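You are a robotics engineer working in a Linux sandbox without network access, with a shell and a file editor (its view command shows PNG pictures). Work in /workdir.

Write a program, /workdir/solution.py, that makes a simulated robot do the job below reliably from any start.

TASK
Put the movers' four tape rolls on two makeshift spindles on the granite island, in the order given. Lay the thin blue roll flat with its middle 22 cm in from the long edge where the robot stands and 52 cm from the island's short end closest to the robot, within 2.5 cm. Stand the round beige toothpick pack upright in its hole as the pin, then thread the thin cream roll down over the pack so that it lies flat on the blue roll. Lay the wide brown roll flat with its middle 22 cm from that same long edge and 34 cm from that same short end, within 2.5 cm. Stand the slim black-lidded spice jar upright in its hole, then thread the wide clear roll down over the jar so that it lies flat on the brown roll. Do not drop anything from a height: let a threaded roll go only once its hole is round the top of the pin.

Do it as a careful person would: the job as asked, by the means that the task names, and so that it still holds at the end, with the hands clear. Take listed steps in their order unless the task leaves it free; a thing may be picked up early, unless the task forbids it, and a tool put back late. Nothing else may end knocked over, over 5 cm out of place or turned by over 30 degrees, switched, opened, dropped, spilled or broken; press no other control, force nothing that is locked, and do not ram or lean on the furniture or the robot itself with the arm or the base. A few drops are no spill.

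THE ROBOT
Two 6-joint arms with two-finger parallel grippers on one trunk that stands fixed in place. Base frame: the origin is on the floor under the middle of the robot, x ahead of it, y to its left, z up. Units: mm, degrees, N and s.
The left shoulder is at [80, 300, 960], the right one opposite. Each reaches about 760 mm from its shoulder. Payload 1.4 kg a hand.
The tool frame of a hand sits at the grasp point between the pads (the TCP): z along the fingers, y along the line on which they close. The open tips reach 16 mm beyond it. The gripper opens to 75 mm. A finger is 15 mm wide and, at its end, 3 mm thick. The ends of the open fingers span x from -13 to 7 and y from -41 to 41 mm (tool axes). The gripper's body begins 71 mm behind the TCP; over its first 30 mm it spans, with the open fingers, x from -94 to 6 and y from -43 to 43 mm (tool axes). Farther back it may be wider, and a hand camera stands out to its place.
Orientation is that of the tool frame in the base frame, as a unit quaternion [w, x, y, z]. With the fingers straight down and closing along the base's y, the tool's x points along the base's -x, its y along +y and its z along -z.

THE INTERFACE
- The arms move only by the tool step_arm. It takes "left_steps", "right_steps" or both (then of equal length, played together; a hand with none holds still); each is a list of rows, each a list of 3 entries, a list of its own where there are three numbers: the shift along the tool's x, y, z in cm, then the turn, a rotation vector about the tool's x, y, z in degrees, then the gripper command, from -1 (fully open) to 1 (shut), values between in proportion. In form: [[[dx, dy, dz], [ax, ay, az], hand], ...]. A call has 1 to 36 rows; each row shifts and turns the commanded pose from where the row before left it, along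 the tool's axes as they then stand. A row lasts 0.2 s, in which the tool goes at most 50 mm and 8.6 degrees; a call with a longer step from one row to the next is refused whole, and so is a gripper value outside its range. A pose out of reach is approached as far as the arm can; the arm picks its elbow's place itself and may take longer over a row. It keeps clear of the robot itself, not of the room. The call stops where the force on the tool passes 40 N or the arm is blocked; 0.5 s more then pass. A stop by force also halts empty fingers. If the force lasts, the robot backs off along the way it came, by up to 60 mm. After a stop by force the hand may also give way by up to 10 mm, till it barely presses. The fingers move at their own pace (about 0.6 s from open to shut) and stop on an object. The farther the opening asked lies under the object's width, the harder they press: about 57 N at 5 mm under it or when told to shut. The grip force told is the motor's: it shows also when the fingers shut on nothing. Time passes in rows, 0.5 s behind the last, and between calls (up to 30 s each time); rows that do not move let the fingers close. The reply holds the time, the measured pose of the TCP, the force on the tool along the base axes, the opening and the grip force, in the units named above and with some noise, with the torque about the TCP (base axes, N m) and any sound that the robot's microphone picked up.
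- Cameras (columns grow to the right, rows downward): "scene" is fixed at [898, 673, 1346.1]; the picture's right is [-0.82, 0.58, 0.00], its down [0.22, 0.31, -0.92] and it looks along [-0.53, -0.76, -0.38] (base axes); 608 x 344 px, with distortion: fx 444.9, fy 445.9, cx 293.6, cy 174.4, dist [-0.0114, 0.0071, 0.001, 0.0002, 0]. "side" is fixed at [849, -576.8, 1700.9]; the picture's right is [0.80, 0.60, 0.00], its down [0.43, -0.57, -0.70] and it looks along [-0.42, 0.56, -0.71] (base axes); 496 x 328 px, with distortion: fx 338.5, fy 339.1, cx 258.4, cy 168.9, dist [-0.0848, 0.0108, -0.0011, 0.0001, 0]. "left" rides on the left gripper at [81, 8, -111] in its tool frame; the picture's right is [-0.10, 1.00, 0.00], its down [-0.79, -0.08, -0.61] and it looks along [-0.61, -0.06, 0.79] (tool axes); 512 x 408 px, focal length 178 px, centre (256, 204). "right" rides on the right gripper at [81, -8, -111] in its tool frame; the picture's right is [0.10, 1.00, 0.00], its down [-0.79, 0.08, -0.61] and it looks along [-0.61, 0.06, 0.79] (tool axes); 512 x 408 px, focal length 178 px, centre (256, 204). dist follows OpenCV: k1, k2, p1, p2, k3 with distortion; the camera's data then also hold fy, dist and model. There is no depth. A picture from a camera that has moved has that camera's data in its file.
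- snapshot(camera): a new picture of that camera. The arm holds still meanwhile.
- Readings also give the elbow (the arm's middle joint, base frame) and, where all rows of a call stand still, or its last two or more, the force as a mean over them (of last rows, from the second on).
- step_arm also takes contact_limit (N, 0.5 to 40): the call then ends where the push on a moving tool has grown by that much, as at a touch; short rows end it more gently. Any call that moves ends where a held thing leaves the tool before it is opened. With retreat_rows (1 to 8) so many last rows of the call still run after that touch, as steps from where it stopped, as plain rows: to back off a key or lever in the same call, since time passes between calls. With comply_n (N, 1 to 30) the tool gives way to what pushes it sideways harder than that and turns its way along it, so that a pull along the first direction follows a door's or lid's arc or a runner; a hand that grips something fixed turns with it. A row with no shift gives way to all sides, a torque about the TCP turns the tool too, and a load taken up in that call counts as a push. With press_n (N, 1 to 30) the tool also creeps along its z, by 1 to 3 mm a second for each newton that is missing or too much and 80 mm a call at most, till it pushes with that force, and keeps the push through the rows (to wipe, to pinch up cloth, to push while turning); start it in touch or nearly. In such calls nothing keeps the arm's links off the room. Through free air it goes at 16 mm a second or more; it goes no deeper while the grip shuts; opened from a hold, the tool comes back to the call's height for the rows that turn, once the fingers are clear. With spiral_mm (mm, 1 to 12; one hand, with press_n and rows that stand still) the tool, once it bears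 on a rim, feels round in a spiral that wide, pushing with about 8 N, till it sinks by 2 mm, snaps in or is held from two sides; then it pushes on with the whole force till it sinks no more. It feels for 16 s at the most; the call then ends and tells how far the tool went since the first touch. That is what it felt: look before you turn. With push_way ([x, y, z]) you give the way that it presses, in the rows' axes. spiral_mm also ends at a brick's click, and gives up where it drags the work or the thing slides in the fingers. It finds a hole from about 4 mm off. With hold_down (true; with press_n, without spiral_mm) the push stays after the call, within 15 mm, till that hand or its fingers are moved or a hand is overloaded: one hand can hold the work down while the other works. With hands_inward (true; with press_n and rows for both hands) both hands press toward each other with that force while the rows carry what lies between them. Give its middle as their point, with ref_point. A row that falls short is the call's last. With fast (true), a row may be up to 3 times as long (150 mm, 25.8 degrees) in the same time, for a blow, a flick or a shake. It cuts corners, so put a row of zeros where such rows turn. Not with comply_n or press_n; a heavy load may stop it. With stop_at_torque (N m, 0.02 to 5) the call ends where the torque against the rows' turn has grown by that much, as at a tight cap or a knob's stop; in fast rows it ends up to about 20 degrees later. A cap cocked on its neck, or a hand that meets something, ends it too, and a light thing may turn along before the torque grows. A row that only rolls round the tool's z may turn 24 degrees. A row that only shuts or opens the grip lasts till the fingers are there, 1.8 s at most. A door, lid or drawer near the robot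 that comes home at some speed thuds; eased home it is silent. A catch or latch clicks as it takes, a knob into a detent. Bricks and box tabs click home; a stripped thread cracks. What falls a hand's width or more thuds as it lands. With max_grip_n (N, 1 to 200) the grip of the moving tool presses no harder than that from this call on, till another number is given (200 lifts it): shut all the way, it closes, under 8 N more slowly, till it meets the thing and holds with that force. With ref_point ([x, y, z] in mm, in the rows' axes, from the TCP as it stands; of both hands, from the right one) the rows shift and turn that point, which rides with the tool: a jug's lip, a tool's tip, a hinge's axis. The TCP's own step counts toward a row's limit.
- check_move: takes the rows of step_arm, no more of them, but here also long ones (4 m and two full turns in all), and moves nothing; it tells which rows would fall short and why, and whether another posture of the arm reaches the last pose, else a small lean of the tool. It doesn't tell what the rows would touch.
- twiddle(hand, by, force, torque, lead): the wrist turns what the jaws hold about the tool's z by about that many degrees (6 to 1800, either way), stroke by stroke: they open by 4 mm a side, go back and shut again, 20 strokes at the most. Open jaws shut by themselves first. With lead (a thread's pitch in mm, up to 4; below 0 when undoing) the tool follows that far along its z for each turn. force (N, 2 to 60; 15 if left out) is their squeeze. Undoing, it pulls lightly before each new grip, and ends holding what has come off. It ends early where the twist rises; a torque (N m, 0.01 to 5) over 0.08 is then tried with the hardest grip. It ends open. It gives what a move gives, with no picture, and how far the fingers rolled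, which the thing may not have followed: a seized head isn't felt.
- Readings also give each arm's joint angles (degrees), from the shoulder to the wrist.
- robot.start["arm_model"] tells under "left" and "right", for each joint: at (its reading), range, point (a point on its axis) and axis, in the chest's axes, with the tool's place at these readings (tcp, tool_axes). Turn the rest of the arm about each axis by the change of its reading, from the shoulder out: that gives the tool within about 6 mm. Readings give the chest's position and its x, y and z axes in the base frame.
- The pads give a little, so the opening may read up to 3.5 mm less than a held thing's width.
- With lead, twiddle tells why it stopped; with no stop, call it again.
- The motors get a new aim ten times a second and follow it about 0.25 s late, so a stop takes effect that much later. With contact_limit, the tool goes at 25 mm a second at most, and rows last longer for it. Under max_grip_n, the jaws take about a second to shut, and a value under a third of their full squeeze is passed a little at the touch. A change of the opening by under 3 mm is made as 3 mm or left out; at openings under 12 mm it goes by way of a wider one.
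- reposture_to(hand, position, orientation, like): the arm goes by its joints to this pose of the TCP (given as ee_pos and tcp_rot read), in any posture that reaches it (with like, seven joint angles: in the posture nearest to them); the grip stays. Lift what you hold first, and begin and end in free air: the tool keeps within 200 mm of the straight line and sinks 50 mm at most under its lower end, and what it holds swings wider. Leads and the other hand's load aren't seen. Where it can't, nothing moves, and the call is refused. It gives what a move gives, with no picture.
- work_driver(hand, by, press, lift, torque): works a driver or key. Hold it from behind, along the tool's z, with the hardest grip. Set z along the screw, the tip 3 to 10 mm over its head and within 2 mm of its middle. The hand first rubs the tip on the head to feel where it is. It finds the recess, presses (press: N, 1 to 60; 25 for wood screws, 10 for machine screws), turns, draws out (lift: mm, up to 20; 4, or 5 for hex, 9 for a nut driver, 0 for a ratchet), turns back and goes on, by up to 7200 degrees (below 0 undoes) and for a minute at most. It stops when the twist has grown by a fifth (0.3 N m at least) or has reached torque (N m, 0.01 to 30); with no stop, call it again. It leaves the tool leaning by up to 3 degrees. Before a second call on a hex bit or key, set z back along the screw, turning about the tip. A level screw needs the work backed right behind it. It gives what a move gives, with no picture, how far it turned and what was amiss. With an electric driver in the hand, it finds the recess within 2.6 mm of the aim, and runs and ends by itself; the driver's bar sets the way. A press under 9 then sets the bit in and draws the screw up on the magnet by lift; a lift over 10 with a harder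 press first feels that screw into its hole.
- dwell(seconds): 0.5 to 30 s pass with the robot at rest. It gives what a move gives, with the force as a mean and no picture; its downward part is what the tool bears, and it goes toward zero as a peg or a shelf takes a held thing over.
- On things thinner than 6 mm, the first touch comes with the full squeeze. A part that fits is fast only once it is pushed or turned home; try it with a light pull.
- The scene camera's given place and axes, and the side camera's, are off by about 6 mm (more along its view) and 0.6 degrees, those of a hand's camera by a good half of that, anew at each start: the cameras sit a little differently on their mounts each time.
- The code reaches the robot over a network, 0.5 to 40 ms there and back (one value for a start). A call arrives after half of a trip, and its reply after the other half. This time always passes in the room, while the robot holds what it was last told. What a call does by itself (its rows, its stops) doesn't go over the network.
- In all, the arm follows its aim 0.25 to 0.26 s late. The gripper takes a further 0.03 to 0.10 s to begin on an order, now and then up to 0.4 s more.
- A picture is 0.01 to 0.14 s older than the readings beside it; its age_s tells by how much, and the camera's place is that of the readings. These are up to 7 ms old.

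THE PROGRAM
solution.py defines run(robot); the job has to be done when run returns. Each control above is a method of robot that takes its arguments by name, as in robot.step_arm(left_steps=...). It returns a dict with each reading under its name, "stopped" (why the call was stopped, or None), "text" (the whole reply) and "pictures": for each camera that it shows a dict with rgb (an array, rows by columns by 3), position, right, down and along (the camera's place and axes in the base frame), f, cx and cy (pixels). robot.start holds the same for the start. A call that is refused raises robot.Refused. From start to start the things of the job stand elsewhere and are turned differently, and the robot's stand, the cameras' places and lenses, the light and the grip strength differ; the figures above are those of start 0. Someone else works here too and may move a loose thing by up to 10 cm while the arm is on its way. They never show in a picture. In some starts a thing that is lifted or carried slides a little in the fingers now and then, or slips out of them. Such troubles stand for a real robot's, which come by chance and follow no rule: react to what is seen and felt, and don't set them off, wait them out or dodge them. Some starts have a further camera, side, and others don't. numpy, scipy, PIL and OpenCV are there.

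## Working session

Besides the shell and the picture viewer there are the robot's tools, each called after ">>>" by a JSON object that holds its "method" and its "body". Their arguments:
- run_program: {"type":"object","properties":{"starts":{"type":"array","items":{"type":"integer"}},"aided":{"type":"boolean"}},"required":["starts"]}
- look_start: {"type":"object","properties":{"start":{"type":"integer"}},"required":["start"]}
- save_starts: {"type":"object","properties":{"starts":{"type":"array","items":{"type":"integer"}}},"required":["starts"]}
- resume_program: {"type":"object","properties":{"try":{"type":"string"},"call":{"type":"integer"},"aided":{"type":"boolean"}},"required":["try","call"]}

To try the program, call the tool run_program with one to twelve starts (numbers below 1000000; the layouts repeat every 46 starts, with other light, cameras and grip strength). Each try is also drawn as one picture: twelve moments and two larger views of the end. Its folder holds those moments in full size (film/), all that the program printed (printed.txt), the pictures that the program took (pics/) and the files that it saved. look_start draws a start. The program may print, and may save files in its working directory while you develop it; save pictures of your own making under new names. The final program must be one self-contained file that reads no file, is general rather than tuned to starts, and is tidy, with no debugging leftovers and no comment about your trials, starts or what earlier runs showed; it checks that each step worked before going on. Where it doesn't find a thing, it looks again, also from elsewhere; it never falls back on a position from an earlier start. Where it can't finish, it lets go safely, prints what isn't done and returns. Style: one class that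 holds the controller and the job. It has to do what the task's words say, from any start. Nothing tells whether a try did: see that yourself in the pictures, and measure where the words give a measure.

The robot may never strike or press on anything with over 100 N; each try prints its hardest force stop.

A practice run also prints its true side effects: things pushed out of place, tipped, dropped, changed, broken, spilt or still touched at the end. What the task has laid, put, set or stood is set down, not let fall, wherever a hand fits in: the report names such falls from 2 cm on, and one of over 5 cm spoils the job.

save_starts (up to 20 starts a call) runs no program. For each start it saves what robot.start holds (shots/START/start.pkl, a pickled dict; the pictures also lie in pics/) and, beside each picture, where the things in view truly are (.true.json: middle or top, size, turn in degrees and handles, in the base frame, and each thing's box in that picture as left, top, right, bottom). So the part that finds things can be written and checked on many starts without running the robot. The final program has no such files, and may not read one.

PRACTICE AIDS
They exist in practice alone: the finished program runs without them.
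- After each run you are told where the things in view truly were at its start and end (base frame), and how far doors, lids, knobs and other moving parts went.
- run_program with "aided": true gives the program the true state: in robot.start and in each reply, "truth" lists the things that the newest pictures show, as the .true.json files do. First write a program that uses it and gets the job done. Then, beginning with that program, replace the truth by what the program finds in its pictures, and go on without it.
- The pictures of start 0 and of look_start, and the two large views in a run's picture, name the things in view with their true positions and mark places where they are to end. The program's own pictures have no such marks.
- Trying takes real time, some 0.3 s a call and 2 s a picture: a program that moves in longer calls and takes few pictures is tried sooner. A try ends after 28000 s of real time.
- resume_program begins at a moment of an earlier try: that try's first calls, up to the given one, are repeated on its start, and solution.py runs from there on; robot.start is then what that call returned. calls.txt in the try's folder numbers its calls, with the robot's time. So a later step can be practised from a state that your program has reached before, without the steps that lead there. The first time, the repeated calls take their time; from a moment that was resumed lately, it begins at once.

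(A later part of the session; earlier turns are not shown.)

>>> {"method": "run_program", "body": {"starts": [34,35,36,37,38,39,40,41,42,43,44,45], "aided": false}}

```text
start 34: the program ran to its end; ended at 284 s after 293 calls; force stops 0; side effects: none; picture: runs/037_start34/film.png
truly, at the start (base frame, mm): masking tape roll middle [494.0, -66.0, 926.0], turned 160.0 degrees; near corner of the island top [540.0, 100.0, 914.0], turned -90.0 degrees; toothpick pack middle [700.0, -98.0, 947.0], turned -90.0 degrees; masking tape roll middle [611.0, -204.0, 926.0], turned -94.0 degrees; packing tape roll middle [461.0, 315.0, 938.0], turned 109.0 degrees; paprika jar middle [759.0, 121.0, 964.0], turned -100.0 degrees; packing tape roll middle [654.0, 372.0, 938.0], turned 47.0 degrees; cutlery top drawer middle [599.0, 190.0, 769.0], slid to 0.0 (shut 0.0, open 430.0); toddler drawer middle [597.0, -510.0, 768.0], slid to 0.0 (shut 0.0, open 430.0); drinking glass middle [720.0, -400.0, 969.0], turned -90.0 degrees
truly, at the end (base frame, mm): masking tape roll middle [599.0, 11.0, 926.0], turned 161.0 degrees; near corner of the island top [540.0, 100.0, 914.0], turned -90.0 degrees; toothpick pack middle [602.0, 11.0, 947.0], turned -69.0 degrees; masking tape roll middle [599.0, 15.0, 950.0], turned -64.0 degrees; packing tape roll middle [600.0, 187.0, 938.0], turned 84.0 degrees; paprika jar middle [600.0, 188.0, 964.0], turned -118.0 degrees; packing tape roll middle [598.0, 185.0, 986.0], turned 17.0 degrees; drinking glass middle [720.0, -400.0, 969.0], turned -90.0 degrees; drinking glass middle [730.0, -500.0, 969.0], turned -90.0 degrees; toddler drawer middle [597.0, -510.0, 768.0], slid to 0.0 (shut 0.0, open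 430.0)
truly, parts that move: cutlery top drawer slides from 0 (shut) to 430 (open) mm: 0 at the start, 0 to 0 on the way, 0 at the end; toddler drawer slides from 0 (shut) to 430 (open) mm: 0 at the start, 0 to 0 on the way, 0 at the end; wipes tub lid turns from 0 (shut) to 110 (open) degrees: -0 at the start, -0 to -0 on the way, -0 at the end; cutlery second drawer slides from 0 (shut) to 430 (open) mm: 0 at the start, 0 to 0 on the way, 0 at the end
Both spindles are done.

start 35: the program ran to its end; ended at 283 s after 291 calls; force stops 0; side effects: none; picture: runs/037_start35/film.png
truly, at the start (base frame, mm): masking tape roll middle [408.0, -190.0, 926.0], turned 141.0 degrees; near corner of the island top [490.0, 0.0, 914.0], turned -90.0 degrees; toothpick pack middle [683.0, -160.0, 947.0], turned -90.0 degrees; masking tape roll middle [563.0, -273.0, 926.0], turned -168.0 degrees; packing tape roll middle [427.0, 178.0, 938.0], turned -168.0 degrees; paprika jar middle [680.0, 47.0, 964.0], turned -6.0 degrees; packing tape roll middle [607.0, 281.0, 938.0], turned 71.0 degrees; cutlery top drawer middle [549.0, 90.0, 769.0], slid to 0.0 (shut 0.0, open 430.0); toddler drawer middle [547.0, -610.0, 768.0], slid to 0.0 (shut 0.0, open 430.0); drinking glass middle [670.0, -500.0, 969.0], turned -90.0 degrees
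truly, at the end (base frame, mm): masking tape roll middle [552.0, -89.0, 926.0], turned 151.0 degrees; near corner of the island top [490.0, 0.0, 914.0], turned -90.0 degrees; toothpick pack middle [554.0, -92.0, 947.0], turned -80.0 degrees; masking tape roll middle [550.0, -88.0, 950.0], turned -142.0 degrees; packing tape roll middle [551.0, 90.0, 938.0], turned 179.0 degrees; paprika jar middle [548.0, 89.0, 964.0], turned 24.0 degrees; packing tape roll middle [547.0, 86.0, 986.0], turned 47.0 degrees; drinking glass middle [670.0, -500.0, 969.0], turned -90.0 degrees; drinking glass middle [680.0, -600.0, 969.0], turned -90.0 degrees; toddler drawer middle [547.0, -610.0, 768.0], slid to 0.0 (shut 0.0, open 430.0)
truly, parts that move: cutlery top drawer slides from 0 (shut) to 430 (open) mm: 0 at the start, 0 to 0 on the way, 0 at the end; toddler drawer slides from 0 (shut) to 430 (open) mm: 0 at the start, 0 to 0 on the way, 0 at the end; cutlery second drawer slides from 0 (shut) to 430 (open) mm: 0 at the start, 0 to 0 on the way, 0 at the end; wipes tub lid turns from 0 (shut) to 110 (open) degrees: -0 at the start, -0 to -0 on the way, -0 at the end
Both spindles are done.

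start 36: the program ran to its end; ended at 286 s after 297 calls; force stops 0; side effects: none; picture: runs/037_start36/film.png
truly, at the start (base frame, mm): masking tape roll middle [412.0, -142.0, 926.0], turned -88.0 degrees; near corner of the island top [490.0, 50.0, 914.0], turned -90.0 degrees; toothpick pack middle [650.0, -138.0, 947.0], turned -90.0 degrees; masking tape roll middle [541.0, -259.0, 926.0], turned 157.0 degrees; packing tape roll middle [409.0, 264.0, 938.0], turned 167.0 degrees; paprika jar middle [688.0, 145.0, 964.0], turned 162.0 degrees; packing tape roll middle [590.0, 337.0, 938.0], turned -94.0 degrees; cutlery top drawer middle [549.0, 140.0, 769.0], slid to 0.0 (shut 0.0, open 430.0); toddler drawer middle [547.0, -560.0, 768.0], slid to 0.0 (shut 0.0, open 430.0); drinking glass middle [670.0, -450.0, 969.0], turned -90.0 degrees
truly, at the end (base frame, mm): masking tape roll middle [552.0, -37.0, 926.0], turned -85.0 degrees; near corner of the island top [490.0, 50.0, 914.0], turned -90.0 degrees; toothpick pack middle [553.0, -37.0, 947.0], turned -77.0 degrees; masking tape roll middle [550.0, -34.0, 950.0], turned -179.0 degrees; packing tape roll middle [554.0, 137.0, 938.0], turned 142.0 degrees; paprika jar middle [552.0, 137.0, 964.0], turned 178.0 degrees; packing tape roll middle [552.0, 134.0, 986.0], turned -119.0 degrees; drinking glass middle [670.0, -450.0, 969.0], turned -90.0 degrees; drinking glass middle [680.0, -550.0, 969.0], turned -90.0 degrees; toddler drawer middle [547.0, -560.0, 768.0], slid to 0.0 (shut 0.0, open 430.0)
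truly, parts that move: cutlery top drawer slides from 0 (shut) to 430 (open) mm: 0 at the start, 0 to 0 on the way, 0 at the end; toddler drawer slides from 0 (shut) to 430 (open) mm: 0 at the start, 0 to 0 on the way, 0 at the end; cutlery second drawer slides from 0 (shut) to 430 (open) mm: 0 at the start, 0 to 0 on the way, 0 at the end; wipes tub lid turns from 0 (shut) to 110 (open) degrees: -0 at the start, -0 to -0 on the way, -0 at the end
Setback: the brown is not where it was
Both spindles are done.

start 37: the program ran to its end; ended at 314 s after 324 calls; force stops 0; side effects: none; picture: runs/037_start37/film.png
truly, at the start (base frame, mm): masking tape roll middle [436.0, -151.0, 926.0], turned 172.0 degrees; near corner of the island top [490.0, 50.0, 914.0], turned -90.0 degrees; toothpick pack middle [650.0, -62.0, 947.0], turned -90.0 degrees; masking tape roll middle [581.0, -238.0, 926.0], turned -101.0 degrees; packing tape roll middle [453.0, 200.0, 938.0], turned -29.0 degrees; paprika jar middle [674.0, 189.0, 964.0], turned -153.0 degrees; packing tape roll middle [597.0, 358.0, 938.0], turned -103.0 degrees; cutlery top drawer middle [549.0, 140.0, 769.0], slid to 0.0 (shut 0.0, open 430.0); toddler drawer middle [547.0, -560.0, 768.0], slid to 0.0 (shut 0.0, open 430.0); drinking glass middle [670.0, -450.0, 969.0], turned -90.0 degrees
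truly, at the end (base frame, mm): masking tape roll middle [551.0, -40.0, 926.0], turned -166.0 degrees; near corner of the island top [490.0, 50.0, 914.0], turned -90.0 degrees; toothpick pack middle [552.0, -42.0, 947.0], turned -84.0 degrees; masking tape roll middle [551.0, -39.0, 950.0], turned -75.0 degrees; packing tape roll middle [552.0, 137.0, 938.0], turned -30.0 degrees; paprika jar middle [552.0, 136.0, 964.0], turned -160.0 degrees; packing tape roll middle [552.0, 132.0, 986.0], turned -131.0 degrees; drinking glass middle [670.0, -450.0, 969.0], turned -90.0 degrees; drinking glass middle [680.0, -550.0, 969.0], turned -90.0 degrees; toddler drawer middle [547.0, -560.0, 768.0], slid to 0.0 (shut 0.0, open 430.0)
truly, parts that move: cutlery top drawer slides from 0 (shut) to 430 (open) mm: 0 at the start, 0 to 0 on the way, 0 at the end; toddler drawer slides from 0 (shut) to 430 (open) mm: 0 at the start, 0 to 0 on the way, 0 at the end; cutlery second drawer slides from 0 (shut) to 430 (open) mm: 0 at the start, 0 to 0 on the way, 0 at the end; wipes tub lid turns from 0 (shut) to 110 (open) degrees: -0 at the start, -0 to -0 on the way, -0 at the end
Setback: the blue is not where it was
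Both spindles are done.

start 38: the program ran to its end; ended at 389 s after 413 calls; force stops 0; side effects: none; picture: runs/037_start38/film.png
truly, at the start (base frame, mm): masking tape roll middle [510.0, -186.0, 926.0], turned -86.0 degrees; near corner of the island top [540.0, 0.0, 914.0], turned -90.0 degrees; toothpick pack middle [700.0, -203.0, 947.0], turned -90.0 degrees; masking tape roll middle [620.0, -313.0, 926.0], turned -90.0 degrees; packing tape roll middle [424.0, 134.0, 938.0], turned 173.0 degrees; paprika jar middle [767.0, -13.0, 964.0], turned -91.0 degrees; packing tape roll middle [569.0, 306.0, 938.0], turned 39.0 degrees; cutlery top drawer middle [599.0, 90.0, 769.0], slid to 0.0 (shut 0.0, open 430.0); toddler drawer middle [597.0, -610.0, 768.0], slid to 0.0 (shut 0.0, open 430.0)
truly, at the end (base frame, mm): masking tape roll middle [603.0, -85.0, 926.0], turned -79.0 degrees; near corner of the island top [540.0, 0.0, 914.0], turned -90.0 degrees; toothpick pack middle [607.0, -88.0, 947.0], turned -76.0 degrees; masking tape roll middle [609.0, -83.0, 950.0], turned -68.0 degrees; packing tape roll middle [605.0, 93.0, 938.0], turned 179.0 degrees; paprika jar middle [767.0, -13.0, 964.0], turned -91.0 degrees; packing tape roll middle [569.0, 306.0, 938.0], turned 39.0 degrees; drinking glass middle [720.0, -500.0, 969.0], turned -90.0 degrees
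truly, parts that move: cutlery top drawer slides from 0 (shut) to 430 (open) mm: 0 at the start, 0 to 0 on the way, 0 at the end; toddler drawer slides from 0 (shut) to 430 (open) mm: 0 at the start, 0 to 0 on the way, 0 at the end; cutlery second drawer slides from 0 (shut) to 430 (open) mm: 0 at the start, 0 to 0 on the way, 0 at the end; wipes tub lid turns from 0 (shut) to 110 (open) degrees: -0 at the start, -0 to -0 on the way, -0 at the end
Setback: the fingers do not get round the jar
Setback: the fingers do not get round the jar
Setback: the fingers do not get round the jar
Setback: the fingers do not get round the jar
Setback: the fingers do not get round the jar
Stopped: the fingers do not get round the jar
Not done: stand the spice jar in the brown roll; thread the clear roll over the jar

start 39: the program ran to its end; ended at 302 s after 309 calls; force stops 0; side effects: none; picture: runs/037_start39/film.png
truly, at the start (base frame, mm): masking tape roll middle [511.0, -170.0, 926.0], turned -128.0 degrees; near corner of the island top [540.0, 0.0, 914.0], turned -90.0 degrees; toothpick pack middle [744.0, -160.0, 947.0], turned -90.0 degrees; masking tape roll middle [664.0, -270.0, 926.0], turned -90.0 degrees; packing tape roll middle [505.0, 171.0, 938.0], turned -72.0 degrees; paprika jar middle [712.0, 125.0, 964.0], turned -102.0 degrees; packing tape roll middle [664.0, 270.0, 938.0], turned -90.0 degrees; cutlery top drawer middle [599.0, 90.0, 769.0], slid to 0.0 (shut 0.0, open 430.0); toddler drawer middle [597.0, -610.0, 768.0], slid to 0.0 (shut 0.0, open 430.0)
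truly, at the end (base frame, mm): masking tape roll middle [608.0, -91.0, 926.0], turned -123.0 degrees; near corner of the island top [540.0, 0.0, 914.0], turned -90.0 degrees; toothpick pack middle [612.0, -94.0, 947.0], turned -81.0 degrees; masking tape roll middle [610.0, -90.0, 950.0], turned -72.0 degrees; packing tape roll middle [603.0, 88.0, 938.0], turned -76.0 degrees; paprika jar middle [602.0, 88.0, 964.0], turned -98.0 degrees; packing tape roll middle [603.0, 85.0, 986.0], turned -110.0 degrees; drinking glass middle [720.0, -500.0, 969.0], turned -90.0 degrees
truly, parts that move: cutlery top drawer slides from 0 (shut) to 430 (open) mm: 0 at the start, 0 to 0 on the way, 0 at the end; toddler drawer slides from 0 (shut) to 430 (open) mm: 0 at the start, 0 to 0 on the way, 0 at the end; cutlery second drawer slides from 0 (shut) to 430 (open) mm: 0 at the start, 0 to 0 on the way, 0 at the end; wipes tub lid turns from 0 (shut) to 110 (open) degrees: -0 at the start, -0 to -0 on the way, -0 at the end
Both spindles are done.

start 40: the program ran to its end; ended at 341 s after 345 calls; force stops 0; side effects: none; picture: runs/037_start40/film.png
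truly, at the start (base frame, mm): masking tape roll middle [471.0, -65.0, 926.0], turned -114.0 degrees; near corner of the island top [540.0, 50.0, 914.0], turned -90.0 degrees; toothpick pack middle [751.0, -110.0, 947.0], turned -90.0 degrees; masking tape roll middle [671.0, -220.0, 926.0], turned -90.0 degrees; packing tape roll middle [464.0, 204.0, 938.0], turned 11.0 degrees; paprika jar middle [721.0, 75.0, 964.0], turned -93.0 degrees; packing tape roll middle [576.0, 352.0, 938.0], turned 166.0 degrees; cutlery top drawer middle [599.0, 140.0, 769.0], slid to 0.0 (shut 0.0, open 430.0); toddler drawer middle [597.0, -560.0, 768.0], slid to 0.0 (shut 0.0, open 430.0); drinking glass middle [720.0, -450.0, 969.0], turned -90.0 degrees
truly, at the end (base frame, mm): masking tape roll middle [603.0, -42.0, 926.0], turned -117.0 degrees; near corner of the island top [540.0, 50.0, 914.0], turned -90.0 degrees; toothpick pack middle [605.0, -44.0, 947.0], turned -82.0 degrees; masking tape roll middle [606.0, -39.0, 950.0], turned -73.0 degrees; packing tape roll middle [603.0, 136.0, 938.0], turned 12.0 degrees; paprika jar middle [608.0, 133.0, 964.0], turned -121.0 degrees; packing tape roll middle [608.0, 130.0, 986.0], turned 131.0 degrees; drinking glass middle [720.0, -450.0, 969.0], turned -90.0 degrees; drinking glass middle [730.0, -550.0, 969.0], turned -90.0 degrees; toddler drawer middle [597.0, -560.0, 768.0], slid to 0.0 (shut 0.0, open 430.0)
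truly, parts that move: cutlery top drawer slides from 0 (shut) to 430 (open) mm: 0 at the start, 0 to 0 on the way, 0 at the end; toddler drawer slides from 0 (shut) to 430 (open) mm: 0 at the start, 0 to 0 on the way, 0 at the end; cutlery second drawer slides from 0 (shut) to 430 (open) mm: 0 at the start, 0 to 0 on the way, 0 at the end; wipes tub lid turns from 0 (shut) to 110 (open) degrees: -0 at the start, -0 to -0 on the way, -0 at the end
Both spindles are done.

start 41: the program ran to its end; ended at 619 s after 628 calls; force stops 0; side effects: none; picture: runs/037_start41/film.png
truly, at the start (base frame, mm): masking tape roll middle [470.0, -131.0, 926.0], turned 78.0 degrees; near corner of the island top [540.0, 0.0, 914.0], turned -90.0 degrees; toothpick pack middle [754.0, -160.0, 947.0], turned -90.0 degrees; masking tape roll middle [674.0, -270.0, 926.0], turned -90.0 degrees; packing tape roll middle [493.0, 110.0, 938.0], turned 78.0 degrees; paprika jar middle [782.0, 45.0, 964.0], turned 8.0 degrees; packing tape roll middle [541.0, 260.0, 938.0], turned 28.0 degrees; cutlery top drawer middle [599.0, 90.0, 769.0], slid to 0.0 (shut 0.0, open 430.0); toddler drawer middle [597.0, -610.0, 768.0], slid to 0.0 (shut 0.0, open 430.0)
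truly, at the end (base frame, mm): masking tape roll middle [601.0, -94.0, 926.0], turned 76.0 degrees; near corner of the island top [540.0, 0.0, 914.0], turned -90.0 degrees; toothpick pack middle [602.0, -97.0, 947.0], turned -81.0 degrees; masking tape roll middle [600.0, -95.0, 950.0], turned -82.0 degrees; packing tape roll middle [602.0, 90.0, 938.0], turned 82.0 degrees; paprika jar middle [782.0, 45.0, 964.0], turned 8.0 degrees; packing tape roll middle [464.0, 287.0, 938.0], turned 29.0 degrees; drinking glass middle [720.0, -500.0, 969.0], turned -90.0 degrees
truly, parts that move: cutlery top drawer slides from 0 (shut) to 430 (open) mm: 0 at the start, 0 to 0 on the way, 0 at the end; toddler drawer slides from 0 (shut) to 430 (open) mm: 0 at the start, 0 to 0 on the way, 0 at the end; cutlery second drawer slides from 0 (shut) to 430 (open) mm: 0 at the start, 0 to 0 on the way, 0 at the end; wipes tub lid turns from 0 (shut) to 110 (open) degrees: -0 at the start, -0 to -0 on the way, -0 at the end
Setback: the pack is not where it was
Setback: the fingers do not get round the jar
Setback: the fingers do not get round the jar
Setback: the fingers do not get round the jar
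Setback: the fingers do not get round the jar
Setback: the fingers do not get round the jar
Stopped: the fingers do not get round the jar
Not done: stand the spice jar in the brown roll; thread the clear roll over the jar

start 42: the program ran to its end; ended at 328 s after 331 calls; force stops 0; side effects: none; picture: runs/037_start42/film.png
truly, at the start (base frame, mm): masking tape roll middle [431.0, -148.0, 926.0], turned -4.0 degrees; near corner of the island top [540.0, 0.0, 914.0], turned -90.0 degrees; toothpick pack middle [700.0, -111.0, 947.0], turned -90.0 degrees; masking tape roll middle [635.0, -251.0, 926.0], turned -149.0 degrees; packing tape roll middle [567.0, 175.0, 938.0], turned -166.0 degrees; paprika jar middle [762.0, 274.0, 964.0], turned -163.0 degrees; packing tape roll middle [620.0, 319.0, 938.0], turned -90.0 degrees; cutlery top drawer middle [599.0, 90.0, 769.0], slid to 0.0 (shut 0.0, open 430.0); toddler drawer middle [597.0, -610.0, 768.0], slid to 0.0 (shut 0.0, open 430.0)
truly, at the end (base frame, mm): masking tape roll middle [603.0, -93.0, 926.0], turned -1.0 degrees; near corner of the island top [540.0, 0.0, 914.0], turned -90.0 degrees; toothpick pack middle [605.0, -94.0, 947.0], turned -95.0 degrees; masking tape roll middle [601.0, -91.0, 950.0], turned -130.0 degrees; packing tape roll middle [602.0, 86.0, 938.0], turned -174.0 degrees; paprika jar middle [603.0, 86.0, 964.0], turned 147.0 degrees; packing tape roll middle [602.0, 82.0, 986.0], turned -123.0 degrees; drinking glass middle [720.0, -500.0, 969.0], turned -90.0 degrees
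truly, parts that move: cutlery top drawer slides from 0 (shut) to 430 (open) mm: 0 at the start, 0 to 0 on the way, 0 at the end; toddler drawer slides from 0 (shut) to 430 (open) mm: 0 at the start, 0 to 0 on the way, 0 at the end; cutlery second drawer slides from 0 (shut) to 430 (open) mm: 0 at the start, 0 to 0 on the way, 0 at the end; wipes tub lid turns from 0 (shut) to 110 (open) degrees: -0 at the start, -0 to -0 on the way, -0 at the end
Both spindles are done.

start 43: the program ran to its end; ended at 288 s after 295 calls; force stops 0; side effects: none; picture: runs/037_start43/film.png
truly, at the start (base frame, mm): masking tape roll middle [485.0, -131.0, 926.0], turned -149.0 degrees; near corner of the island top [540.0, 50.0, 914.0], turned -90.0 degrees; toothpick pack middle [726.0, -110.0, 947.0], turned -90.0 degrees; masking tape roll middle [659.0, -233.0, 926.0], turned 49.0 degrees; packing tape roll middle [439.0, 247.0, 938.0], turned 168.0 degrees; paprika jar middle [765.0, 325.0, 964.0], turned 147.0 degrees; packing tape roll middle [608.0, 350.0, 938.0], turned 66.0 degrees; cutlery top drawer middle [599.0, 140.0, 769.0], slid to 0.0 (shut 0.0, open 430.0); toddler drawer middle [597.0, -560.0, 768.0], slid to 0.0 (shut 0.0, open 430.0); drinking glass middle [720.0, -450.0, 969.0], turned -90.0 degrees
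truly, at the end (base frame, mm): masking tape roll middle [602.0, -41.0, 926.0], turned -145.0 degrees; near corner of the island top [540.0, 50.0, 914.0], turned -90.0 degrees; toothpick pack middle [605.0, -44.0, 947.0], turned -80.0 degrees; masking tape roll middle [606.0, -42.0, 950.0], turned 66.0 degrees; packing tape roll middle [601.0, 136.0, 938.0], turned 157.0 degrees; paprika jar middle [604.0, 134.0, 964.0], turned 98.0 degrees; packing tape roll middle [602.0, 132.0, 986.0], turned 41.0 degrees; drinking glass middle [720.0, -450.0, 969.0], turned -90.0 degrees; drinking glass middle [730.0, -550.0, 969.0], turned -90.0 degrees; toddler drawer middle [597.0, -560.0, 768.0], slid to 0.0 (shut 0.0, open 430.0)
truly, parts that move: cutlery top drawer slides from 0 (shut) to 430 (open) mm: 0 at the start, 0 to 0 on the way, 0 at the end; toddler drawer slides from 0 (shut) to 430 (open) mm: 0 at the start, 0 to 0 on the way, 0 at the end; cutlery second drawer slides from 0 (shut) to 430 (open) mm: 0 at the start, 0 to 0 on the way, 0 at the end; wipes tub lid turns from 0 (shut) to 110 (open) degrees: -0 at the start, -0 to -0 on the way, -0 at the end
Both spindles are done.

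start 44: the program ran to its end; ended at 271 s after 286 calls; force stops 0; side effects: none; picture: runs/037_start44/film.png
truly, at the start (base frame, mm): masking tape roll middle [400.0, 100.0, 926.0], turned 83.0 degrees; near corner of the island top [490.0, 250.0, 914.0], turned -90.0 degrees; toothpick pack middle [650.0, 149.0, 947.0], turned -90.0 degrees; masking tape roll middle [577.0, 10.0, 926.0], turned 104.0 degrees; packing tape roll middle [505.0, 436.0, 938.0], turned -111.0 degrees; paprika jar middle [700.0, 470.0, 964.0], turned 110.0 degrees; packing tape roll middle [570.0, 579.0, 938.0], turned -90.0 degrees; cutlery top drawer middle [549.0, 340.0, 769.0], slid to 0.0 (shut 0.0, open 430.0); permanent marker middle [628.0, -542.0, 923.0], turned -177.0 degrees; toddler drawer middle [547.0, -360.0, 768.0], slid to 0.0 (shut 0.0, open 430.0)
truly, at the end (base frame, mm): masking tape roll middle [552.0, 160.0, 926.0], turned 102.0 degrees; near corner of the island top [490.0, 250.0, 914.0], turned -90.0 degrees; toothpick pack middle [553.0, 155.0, 947.0], turned -91.0 degrees; masking tape roll middle [556.0, 160.0, 950.0], turned 123.0 degrees; packing tape roll middle [552.0, 336.0, 938.0], turned -118.0 degrees; paprika jar middle [551.0, 335.0, 964.0], turned 99.0 degrees; packing tape roll middle [551.0, 331.0, 986.0], turned -103.0 degrees; permanent marker middle [628.0, -542.0, 923.0], turned -177.0 degrees; drinking glass middle [680.0, -350.0, 969.0], turned -90.0 degrees; cutlery top drawer middle [549.0, 340.0, 769.0], slid to 0.0 (shut 0.0, open 430.0); toddler drawer middle [547.0, -360.0, 768.0], slid to 0.0 (shut 0.0, open 430.0); drinking glass middle [670.0, -250.0, 969.0], turned -90.0 degrees; marker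 cap middle [632.0, -596.0, 922.0], turned -177.0 degrees
truly, parts that move: cutlery top drawer slides from 0 (shut) to 430 (open) mm: 0 at the start, 0 to 0 on the way, 0 at the end; toddler drawer slides from 0 (shut) to 430 (open) mm: 0 at the start, 0 to 0 on the way, 0 at the end; cutlery second drawer slides from 0 (shut) to 430 (open) mm: 0 at the start, 0 to 0 on the way, 0 at the end
Both spindles are done.

start 45: the program ran to its end; ended at 282 s after 293 calls; force stops 0; side effects: none; picture: runs/037_start45/film.png
truly, at the start (base frame, mm): masking tape roll middle [374.0, -265.0, 926.0], turned -14.0 degrees; near corner of the island top [490.0, -50.0, 914.0], turned -90.0 degrees; toothpick pack middle [650.0, -243.0, 947.0], turned -90.0 degrees; masking tape roll middle [552.0, -360.0, 926.0], turned 50.0 degrees; packing tape roll middle [395.0, 142.0, 938.0], turned 121.0 degrees; paprika jar middle [676.0, 30.0, 964.0], turned 26.0 degrees; packing tape roll middle [596.0, 233.0, 938.0], turned 23.0 degrees; cutlery top drawer middle [549.0, 40.0, 769.0], slid to 0.0 (shut 0.0, open 430.0); drinking glass middle [670.0, -550.0, 969.0], turned -90.0 degrees
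truly, at the end (base frame, mm): masking tape roll middle [552.0, -140.0, 926.0], turned -1.0 degrees; near corner of the island top [490.0, -50.0, 914.0], turned -90.0 degrees; toothpick pack middle [555.0, -141.0, 947.0], turned -78.0 degrees; masking tape roll middle [557.0, -136.0, 950.0], turned 81.0 degrees; packing tape roll middle [554.0, 39.0, 938.0], turned 101.0 degrees; paprika jar middle [552.0, 40.0, 964.0], turned 42.0 degrees; packing tape roll middle [551.0, 36.0, 986.0], turned -8.0 degrees; drinking glass middle [670.0, -550.0, 969.0], turned -90.0 degrees; drinking glass middle [680.0, -650.0, 969.0], turned -90.0 degrees
truly, parts that move: cutlery top drawer slides from 0 (shut) to 430 (open) mm: 0 at the start, 0 to 0 on the way, 0 at the end; cutlery second drawer slides from 0 (shut) to 430 (open) mm: 0 at the start, 0 to 0 on the way, 0 at the end; wipes tub lid turns from 0 (shut) to 110 (open) degrees: -0 at the start, -0 to -0 on the way, -0 at the end; toddler drawer slides from 0 (shut) to 430 (open) mm: 0 at the start, 0 to 0 on the way, 0 at the end
Setback: the brown is not where it was
Both spindles are done.
```

>>> {"method": "save_starts", "body": {"starts": [34,35,36,37,38,39,40,41,42,43,44,45]}}

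```text
shots/34: start.pkl, pics/000_scene.true.json, pics/000_right.true.json, pics/000_left.true.json, pics/000_side.true.json
shots/35: start.pkl, pics/000_scene.true.json, pics/000_right.true.json, pics/000_left.true.json, pics/000_side.true.json
shots/36: start.pkl, pics/000_scene.true.json, pics/000_right.true.json, pics/000_left.true.json, pics/000_side.true.json
shots/37: start.pkl, pics/000_scene.true.json, pics/000_right.true.json, pics/000_left.true.json, pics/000_side.true.json
shots/38: start.pkl, pics/000_scene.true.json, pics/000_right.true.json, pics/000_left.true.json, pics/000_side.true.json
shots/39: start.pkl, pics/000_scene.true.json, pics/000_right.true.json, pics/000_left.true.json, pics/000_side.true.json
shots/40: start.pkl, pics/000_scene.true.json, pics/000_right.true.json, pics/000_left.true.json, pics/000_side.true.json
shots/41: start.pkl, pics/000_scene.true.json, pics/000_right.true.json, pics/000_left.true.json, pics/000_side.true.json
shots/42: start.pkl, pics/000_scene.true.json, pics/000_right.true.json, pics/000_left.true.json, pics/000_side.true.json
shots/43: start.pkl, pics/000_scene.true.json, pics/000_right.true.json, pics/000_left.true.json, pics/000_side.true.json
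shots/44: start.pkl, pics/000_scene.true.json, pics/000_right.true.json, pics/000_left.true.json, pics/000_side.true.json
shots/45: start.pkl, pics/000_scene.true.json, pics/000_right.true.json, pics/000_left.true.json, pics/000_side.true.json
```

```bash
cd /workdir/dev; cat summ.py | head -30; cat h2.py
```

```text
import json,glob,pickle,sys,os,numpy as np
def layout(s):
    th={}
    for f in glob.glob(f'/workdir/shots/{s}/pics/*.true.json'):
        for t in json.load(open(f))['things']:
            th[(t['name'],tuple(t.get('centre',t.get('top'))))]=t
    g=lambda n:sorted([k[1] for k in th if k[0]==n],key=lambda c:c[1])
    m=g('masking tape roll'); p=g('packing tape roll'); c=g('near corner of the island')[0]
    o=dict(cream=m[0],blue=m[1],brown=p[0],clear=p[1],pack=g('toothpick pack')[0],jar=g('paprika jar')[0])
    o={k:np.array(v[:2]) for k,v in o.items()}
    o['corner']=np.array([c[0]-160,c[1]+430])
    o['g1']=o['corner']+[220,-520]; o['g2']=o['corner']+[220,-340]
    return o
if __name__=='__main__':
  for s in sorted(int(x) for x in os.listdir('shots')):
    d=pickle.load(open(f'shots/{s}/start.pkl','rb')); o=layout(s)
    r=lambda k,sg:int(np.hypot(o[k][0]-60,o[k][1]-300*sg))
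    print(s,len(d['pictures']),o['corner'].astype(int),' '.join(f"{k}{tuple(int(v) for v in o[k])}:{r(k,1)}/{r(k,-1)}" for k in ['g1','blue','pack','cream','g2','brown','jar','clear']).replace(', ',','))
from p1 import *
def one(a):
    s,pin=a; j=job(s); rng=np.random.default_rng(s); play(j,pin); p=j.pose(pin)[:3]
    for _ in range(4000):
        an=rng.uniform(0,6.3); q=p+rng.uniform(40,110)*np.array([np.cos(an),np.sin(an),0]); d=min(np.hypot(*(q-a.chain.base)[:2]) for a in j.arms.values())
        if d>(750 if pin=='pack' else 770): break
    else: return ''
    j.stand(pin,q,1); t=time.time(); return f'{s} {pin} {q[:2]} d{d:.0f}:'+play(j,'brown' if pin=='pack' else None)+f' {time.time()-t:.0f}s'
if __name__=='__main__':
    from multiprocessing import Pool
    with Pool(2) as P: print('\n'.join(filter(None,P.map(one,[(s,p) for s in range(34) for p in ('pack','jar')],1))))
```

View /workdir/runs/037_start38/film.png

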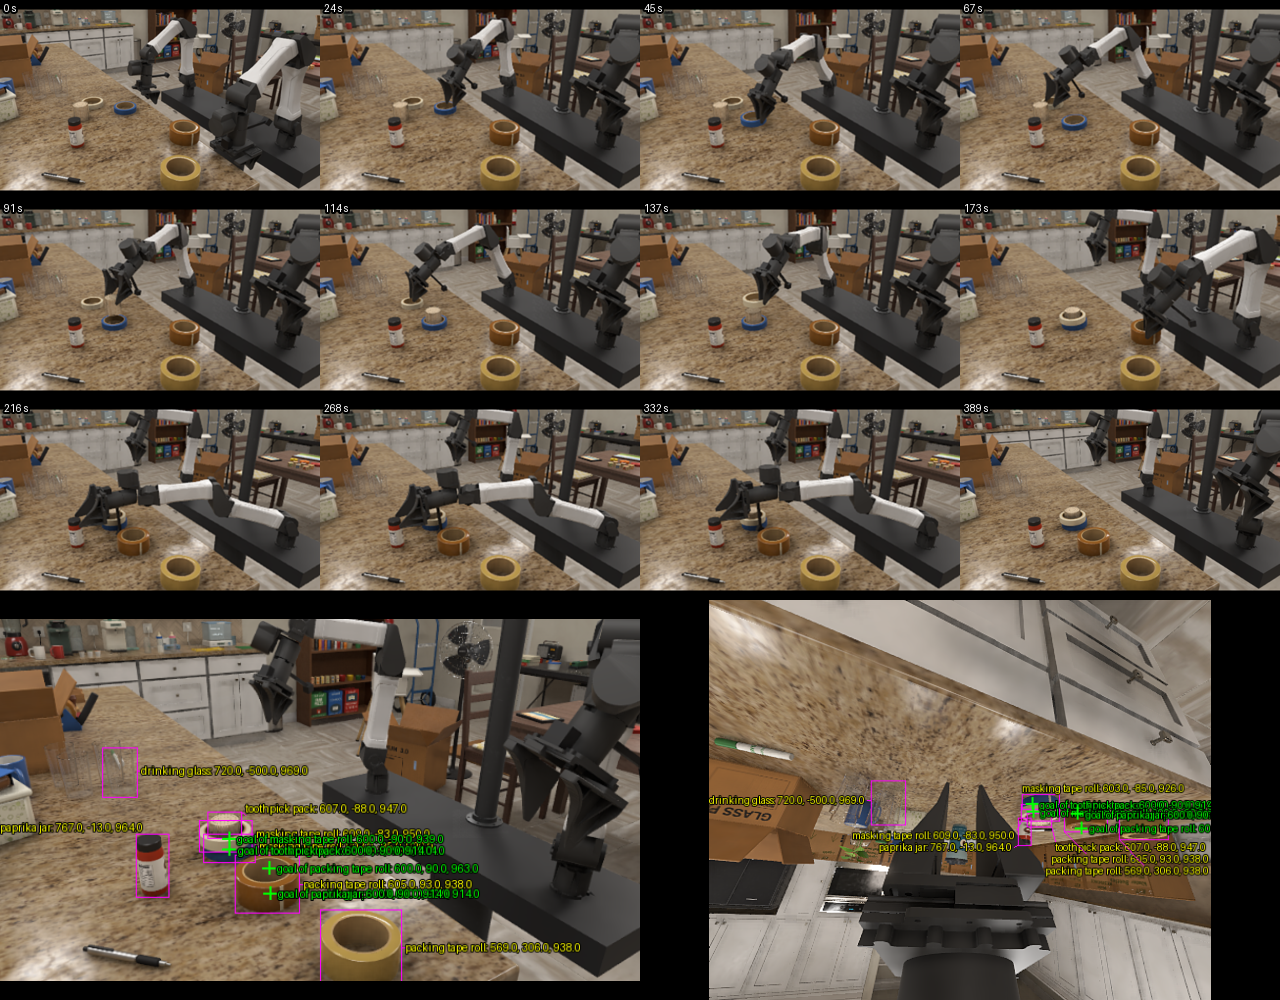

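```bash
cd /workdir; ls; ls src dev; wc -l src/*.py; cat src/build.sh; cat src/plan.py
```

```text
dev
ds
pics
runs
shots
solution.py
src
start0
view
dev:
__pycache__
aided.py
arm_view.py
c1.py
c2.py
c3.py
core.py
data.py
dist.py
e1.py
e2.py
e3.py
e4.py
e5.py
e6.py
e7.py
e8.py
ed.py
fk.py
geo.py
grid.py
h1.py
h2.py
harness.py
inject_noside.py
inject_pack.py
inject_slip.py
j4.py
j6.py
kin.py
label.py
lag.py
mont.py
n.sh
p1.py
p2.py
plan0.py
q1.py
q2.py
q3.py
r1.py
reg.py
s1.py
s2.py
s3.py
showlog.py
slide.py
solution_018.py
src_011
src_026
src_027
src_029
src_031
src_035
src_037
summ.py
sweep.py
t1.py
t10.py
t11.py
t12.py
t13.py
t14.py
t2.py
t3.py
t4.py
t5.py
t6.py
t7.py
t8.py
t9.py
track.py
v.py

src:
build.sh
head.py
init.py
job.py
know.py
move.py
plan.py
see.py
  227 src/head.py
   28 src/init.py
  262 src/job.py
  206 src/know.py
  106 src/move.py
  219 src/plan.py
  230 src/see.py
 1278 total
cd /workdir/src; cat head.py init.py see.py know.py plan.py move.py job.py > ../dev/core.py
cat ../dev/core.py ../dev/harness.py > ../solution.py

    # ---- Planning; `tools` are true frames of a hand, `aims` are frames as its motors read them

    @staticmethod
    def chain(model, chest):
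        """An arm as three links in the upright plane that its first joint turns."""
        points, axes, joints = np.add(model["point"], chest), np.array(model["axis"]), [1, 3, 4]
        wrist = points[6] + axes[6] * ((points[5] - points[6]) @ axes[6])
        flat = [complex((point - points[0]) @ np.cross(axes[1], UP), point[2]) for point in (*points[joints], wrist)]
        return Record(base=points[0], shoulder=flat[0], links=np.diff(flat), at=np.array(model["at"])[joints],
                      limits=np.array(model["range"])[joints],
                      wrist=model["tool_axes"] @ (wrist - chest - model["tcp"]))

    def outward(self, hand, points):
        return unit((points - self.arms[hand].chain.base) * [1, 1, 0])

    def aims(self, hand, tools):
        error = self.state[self.part[hand]]
        return frame(-error[:3]) @ tools @ frame(np.zeros(3), turn(-error[3:]))

    def margins(self, hand, aims):
        """At each aim, the mm to the arm's full stretch and the degrees to its joints' ends."""
        chain = self.arms[hand].chain
        wrist = aims[..., :3, 3] + aims[..., :3, :3] @ chain.wrist
        outward, lengths = self.outward(hand, wrist), abs(chain.links)
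        x, y, z, place = ((v * outward).sum(-1) + 1j * v[..., 2]
                          for v in (*np.moveaxis(aims[..., :3, :3], -1, 0), wrist - chain.base * [1, 1, 0]))
        span = place - lengths[2] * z / abs(z) - chain.shoulder
        cosine = (lengths[0] ** 2 + abs(span) ** 2 - lengths[1] ** 2) / (2 * lengths[0] * abs(span))
        upper = lengths[0] * np.exp(1j * (np.angle(span) + np.arccos(np.clip(cosine, -1, 1))))
        joints = chain.at - np.diff(np.angle(np.stack([upper, span - upper, z], -1) / chain.links, True), prepend=0)
        bend, spin = np.arccos(np.minimum(abs(z), 1)), np.arctan2((y / z).imag, -(x / z).imag)
        degrees = np.minimum(np.minimum(joints - chain.limits[:, 0], chain.limits[:, 1] - joints).min(-1),
                             np.minimum(85 - np.degrees(bend), 115 - abs(np.degrees(spin))))
        return lengths[:2].sum() - abs(span), degrees

    def reach(self, hand, tools):
        """About how many mm the arm has to spare."""
        stretch, degrees = self.margins(hand, self.aims(hand, tools))
        return np.minimum(stretch, np.where(degrees < 0, 15, 3) * degrees)

    @staticmethod
    def balls(hand, jaws):
        finger = FINGER_BALLS + [0, jaws / 2, 0, 0]
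        return np.vstack([finger, finger * [1, -1, 1, 1], HAND_BALLS * [1, HANDS[hand], 1, 1]])

    def body(self, name):
        """The frame of a held thing's foot in tool axes."""
        foot, axis = np.split(self.state[self.part[name]], 2)
        axis = unit(axis)
        front = ahead(np.eye(3), axis)
        return frame(foot, np.array([front, np.cross(axis, front), axis]).T)

    def grip(self, name, pitch=0):
        """The tool's frame counted from the foot of the thing that it holds, if that is upright or tipped forward."""
        return frame(np.zeros(3), turn([0, pitch, 0])) @ np.linalg.inv(self.body(name))

    def load(self, name):
        """Balls along the rims of a held thing, in tool axes."""
        shape, body, ring = THINGS[name], self.body(name), turn(np.arange(0, 360, 30)[:, None] * UP)[:, :, 0]
        rims = np.vstack([(shape.radius - 8) * ring + height * UP for height in (10, shape.height - 10)])
        return np.c_[rims @ body[:3, :3].T + body[:3, 3], np.full(len(rims), 10)]

    def room(self, tools, balls, ignored):
        """How far the balls stay from the top and from the things on it."""
        points = (tools[..., :3, :3] @ balls[:, :3].T).swapaxes(-1, -2) + tools[..., None, :3, 3]
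        gaps = points[..., 2] - TOP + 10
        for name in self.found & set(THINGS) - set(self.held) - set(ignored):
            offsets = points - self.pose(name)[:3]
            beside = np.hypot(offsets[..., 0], offsets[..., 1]) - THINGS[name].radius
            above = offsets[..., 2] - THINGS[name].height
            gaps = np.minimum(gaps, np.where(np.minimum(beside, above) > 0, np.hypot(beside, above),
                                             np.maximum(beside, above)))
        return (gaps - balls[:, 3]).min(-1)

    @staticmethod
    def grips(hand, name, hold):
        """Ways to take a thing, as tool frames counted from its foot, and their costs.

        The higher the grip, the flatter the hand can lie without its camera meeting the top, and the farther
        it reaches.
        """
        shape, ways = THINGS[name], []
        if hold == "wall":
            for tilt, side in itertools.product(range(20, 57, 3), (1, -1)):
                axes, depth = facing(0, tilt), 12 + shape.height / 8
                tip = [0.35 * depth * np.tan(np.radians(tilt)), side * ((shape.radius + shape.hole) / 2 - 1.5),
                       shape.height - depth]
                ways.append((frame(tip - axes @ [3, 0, 16], axes), 0.2 * tilt))
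        elif hold == "body":
            for tilt in range(28, 93, 2):
                axes = facing(0, tilt)
                tip, deep = -axes[2] @ [7, 0, 16], 14 if name == "pack" else 6 - 10 * axes[2, 2]
                ways += [(frame((shape.height - depth) * UP, axes), 0.2 * tilt + extra)
                         for depth, extra in ((deep, 0), (11 - tip, 20), (7 - tip, 45))]
        else:
            axes = facing(0, 82) @ turn(90 * HANDS[hand] * UP)
            ways.append((frame([15 - shape.radius, 0, shape.height / 2] - axes @ [0, 0, 16], axes), 0.0))
        return map(np.array, zip(*ways))

    @staticmethod
    def backed(tools, up, back=0):
        """Tools raised, and drawn back against their heading."""
        return frame(up * UP - back * ahead(tools)) @ tools

    def stance(self, plan, up=0, back=0):
        return self.backed(frame(self.pose(plan.name)[:3]) @ plan.stance, up, back)

    def stances(self, hand, name, hold, grips, step=None):
        """For each grip the heading's turn and the cost of taking the thing, or of putting it where a step says."""
        foot = self.goal(step) if step else self.pose(name)[:3]
        outward, ignored = self.outward(hand, foot), [name, *(step.hosts if step and hold == "wall" else ())]
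        turns = turn((np.degrees(np.arctan2(outward[1], outward[0])) + HEADINGS)[:, None] * UP)
        if step:
            jaws, way = HOLDS[hold].putting, {(step.rise + 5, 0), (step.fall, 0), (step.fall, step.drag)}
        else:
            jaws, way = HOLDS[hold].taking, {HOLDS[hold].near, (0, 0)}
        path = np.stack([self.backed(frame(foot, turns)[:, None] @ grips, *offset) for offset in way])
        reach, room = self.reach(hand, path).min(0), self.room(path, self.balls(hand, jaws), ignored).min(0)
        held = name in self.held
        barred = (reach < (-30 if held or hold == "body" else -10)) | (room < (-2 if held else 3))
        cost = (0.05 * abs(HEADINGS[:, None]) + 0.04 * np.maximum(25 - reach, 0) ** 2 + 4 * np.maximum(-reach, 0)
                + 0.04 * np.maximum(25 - room, 0) ** 2 + IMPOSSIBLE * barred)
        return turns[cost.argmin(0)], cost.min(0) + IMPOSSIBLE * bool(step and self.gap(step) < 8)

    def goal(self, step):
        """Where a step puts the foot of its thing."""
        origin = frame(np.r_[self.pose(step.hosts[-1])[:2], TOP]) if step.hosts else self.island(self.state)
        return carried(origin, np.r_[step.spot, UP])[:3]

    def gap(self, step):
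        """How far from the others a step puts its thing."""
        foot, others = self.goal(step), self.found & set(THINGS) - {step.name, *step.hosts}
        return min((np.hypot(*(self.pose(other)[:2] - foot[:2])) - THINGS[other].radius for other in others),
                   default=np.inf) - THINGS[step.name].radius

    def plan(self, steps, hands=HANDS, hold=None):
        """The cheapest hand and grip that take a thing through some steps; it varies where setbacks repeat."""
        name, plans = steps[0].name, []
        own = [setback for setback in self.setbacks if name in setback]
        repeats = len(own) - len(set(own))
        hold = hold or ("wall" if THINGS[name].hole else "body")
        leftward = self.pose(name)[1] - np.mean([self.goal(site)[1] for site in SITES])
        for hand in hands:
            grips, own_costs = self.grips(hand, name, hold)
            turns, costs = self.stances(hand, name, hold, grips)
            costs += own_costs + sum(self.stances(hand, name, hold, grips, step)[1] for step in steps)
            costs += 4 * (grips[:, 1, 3] * leftward > 44 * 200)
            costs += self.rng.uniform(0, 12 * min(repeats, 2), len(costs))
            best = costs.argmin()
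            plans.append(Record(name=name, hand=hand, hold=hold, steps=steps, cost=costs[best],
                                stance=frame(np.zeros(3), turns[best]) @ grips[best]))
        return cheapest(plans)

    def preparing(self, step, sequel):
        """The plan for a step that only prepares another, with the cost of both."""
        plan, part, kept = self.plan([step]), self.part[step.name], self.pose(step.name)
        if plan.cost < IMPOSSIBLE:
            self.state[part] = np.r_[self.goal(step), UP]
            plan.cost += 15 + sequel().cost
            self.state[part] = kept
        return plan

    def asides(self, name):
        """Steps that set a thing aside at a free place."""
        steps = [placing(name, (), (x, y, 0)) for x in (80, 150, 220) for y in range(-740, -79, 60)]
        return [step for step in steps if self.gap(step) > 35
                and all(np.linalg.norm(np.subtract(step.spot, site.spot)) > 140 for site in SITES)]

    def perch(self, hand):
        """The step that lays the clear roll on the brown one, with an overhang toward an arm."""
        return placing("clear", ("brown",), 48 * UP - 24 * self.outward(hand, self.pose("brown")[:3]), fall=2)

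    def approach(self, step):
        """The plan for a step itself or, if its pin stands too far off, the next one toward hooking that."""
        direct, foot = self.plan([step]), self.pose(step.name)[:3]
        distance, hand = min((np.hypot(*(foot - arm.chain.base)[:2]), hand) for hand, arm in self.arms.items())
        if direct.hold != "body" or distance < FAR:
            return direct
        noose = placing("clear", (step.name,), 26 * UP, THINGS[step.name].height - 8,
                        drag=distance - FAR + 35, pitch=8)

        def hooking():
            plan = self.plan([noose, self.perch(hand)], [hand], "faces")
            plan.cost += max(40 - 20 * len(self.setbacks), 0)
            return plan

        return cheapest([direct, hooking(), self.preparing(self.perch(hand), hooking)])

    def choose(self, step):
        """The next carry toward a step; it may be one that sets the step's thing or an obstacle aside."""
        best = self.approach(step)
        for other in list(STEPS)[list(STEPS).index(step.name):]:
            for aside in self.asides(other) if best.cost > 50 else ():
                best = cheapest([best, self.preparing(aside, lambda: self.approach(step))])
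        if best.cost >= IMPOSSIBLE:
            self.unsure.add(step.name)
            raise RuntimeError(f"the {step.name} is out of reach or hemmed in")
        return best

    def route(self, hand, goal):
        """Corners of a short way to the goal that keeps the hand and its load off everything."""
        start, balls = self.tool(hand), self.balls(hand, self.now[hand + "_grip_width"])
        balls = np.vstack([balls, *(self.load(name) for name in self.held if self.held[name] == hand)])
        ends = np.array([start, goal])
        at_ends = np.minimum(self.room(ends, balls, ()), 25)
        offsets = (0, 0), (30, 0), (60, 0), (100, 0), (30, 30), (60, 40), (100, 60), (60, 90), (110, 110), (150, 150)
        raised = [[frame(up * UP - back * self.outward(hand, end[:3, 3])) @ end for up, back in offsets]
                  for end in ends]

        def cost(corners):
            path = np.concatenate([between(*leg, 15) for leg in itertools.pairwise([start, *corners])])
            from_ends = np.linalg.norm(path[:, None, :3, 3] - ends[:, :3, 3], axis=2)
            wanted = np.minimum((at_ends + 0.4 * from_ends).min(1), 30)
            return (np.linalg.norm(np.diff(path[:, :3, 3], axis=0, prepend=ends[:1, :3, 3]), axis=1).sum()
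                    + 60 * np.maximum(wanted - self.room(path, balls, ()), 0).max()
                    + 500 * np.maximum(1 - self.reach(hand, self.backed(path, 20)), 0).max())

        return min(((*pair, goal) for pair in itertools.product(*raised)), key=cost)
```

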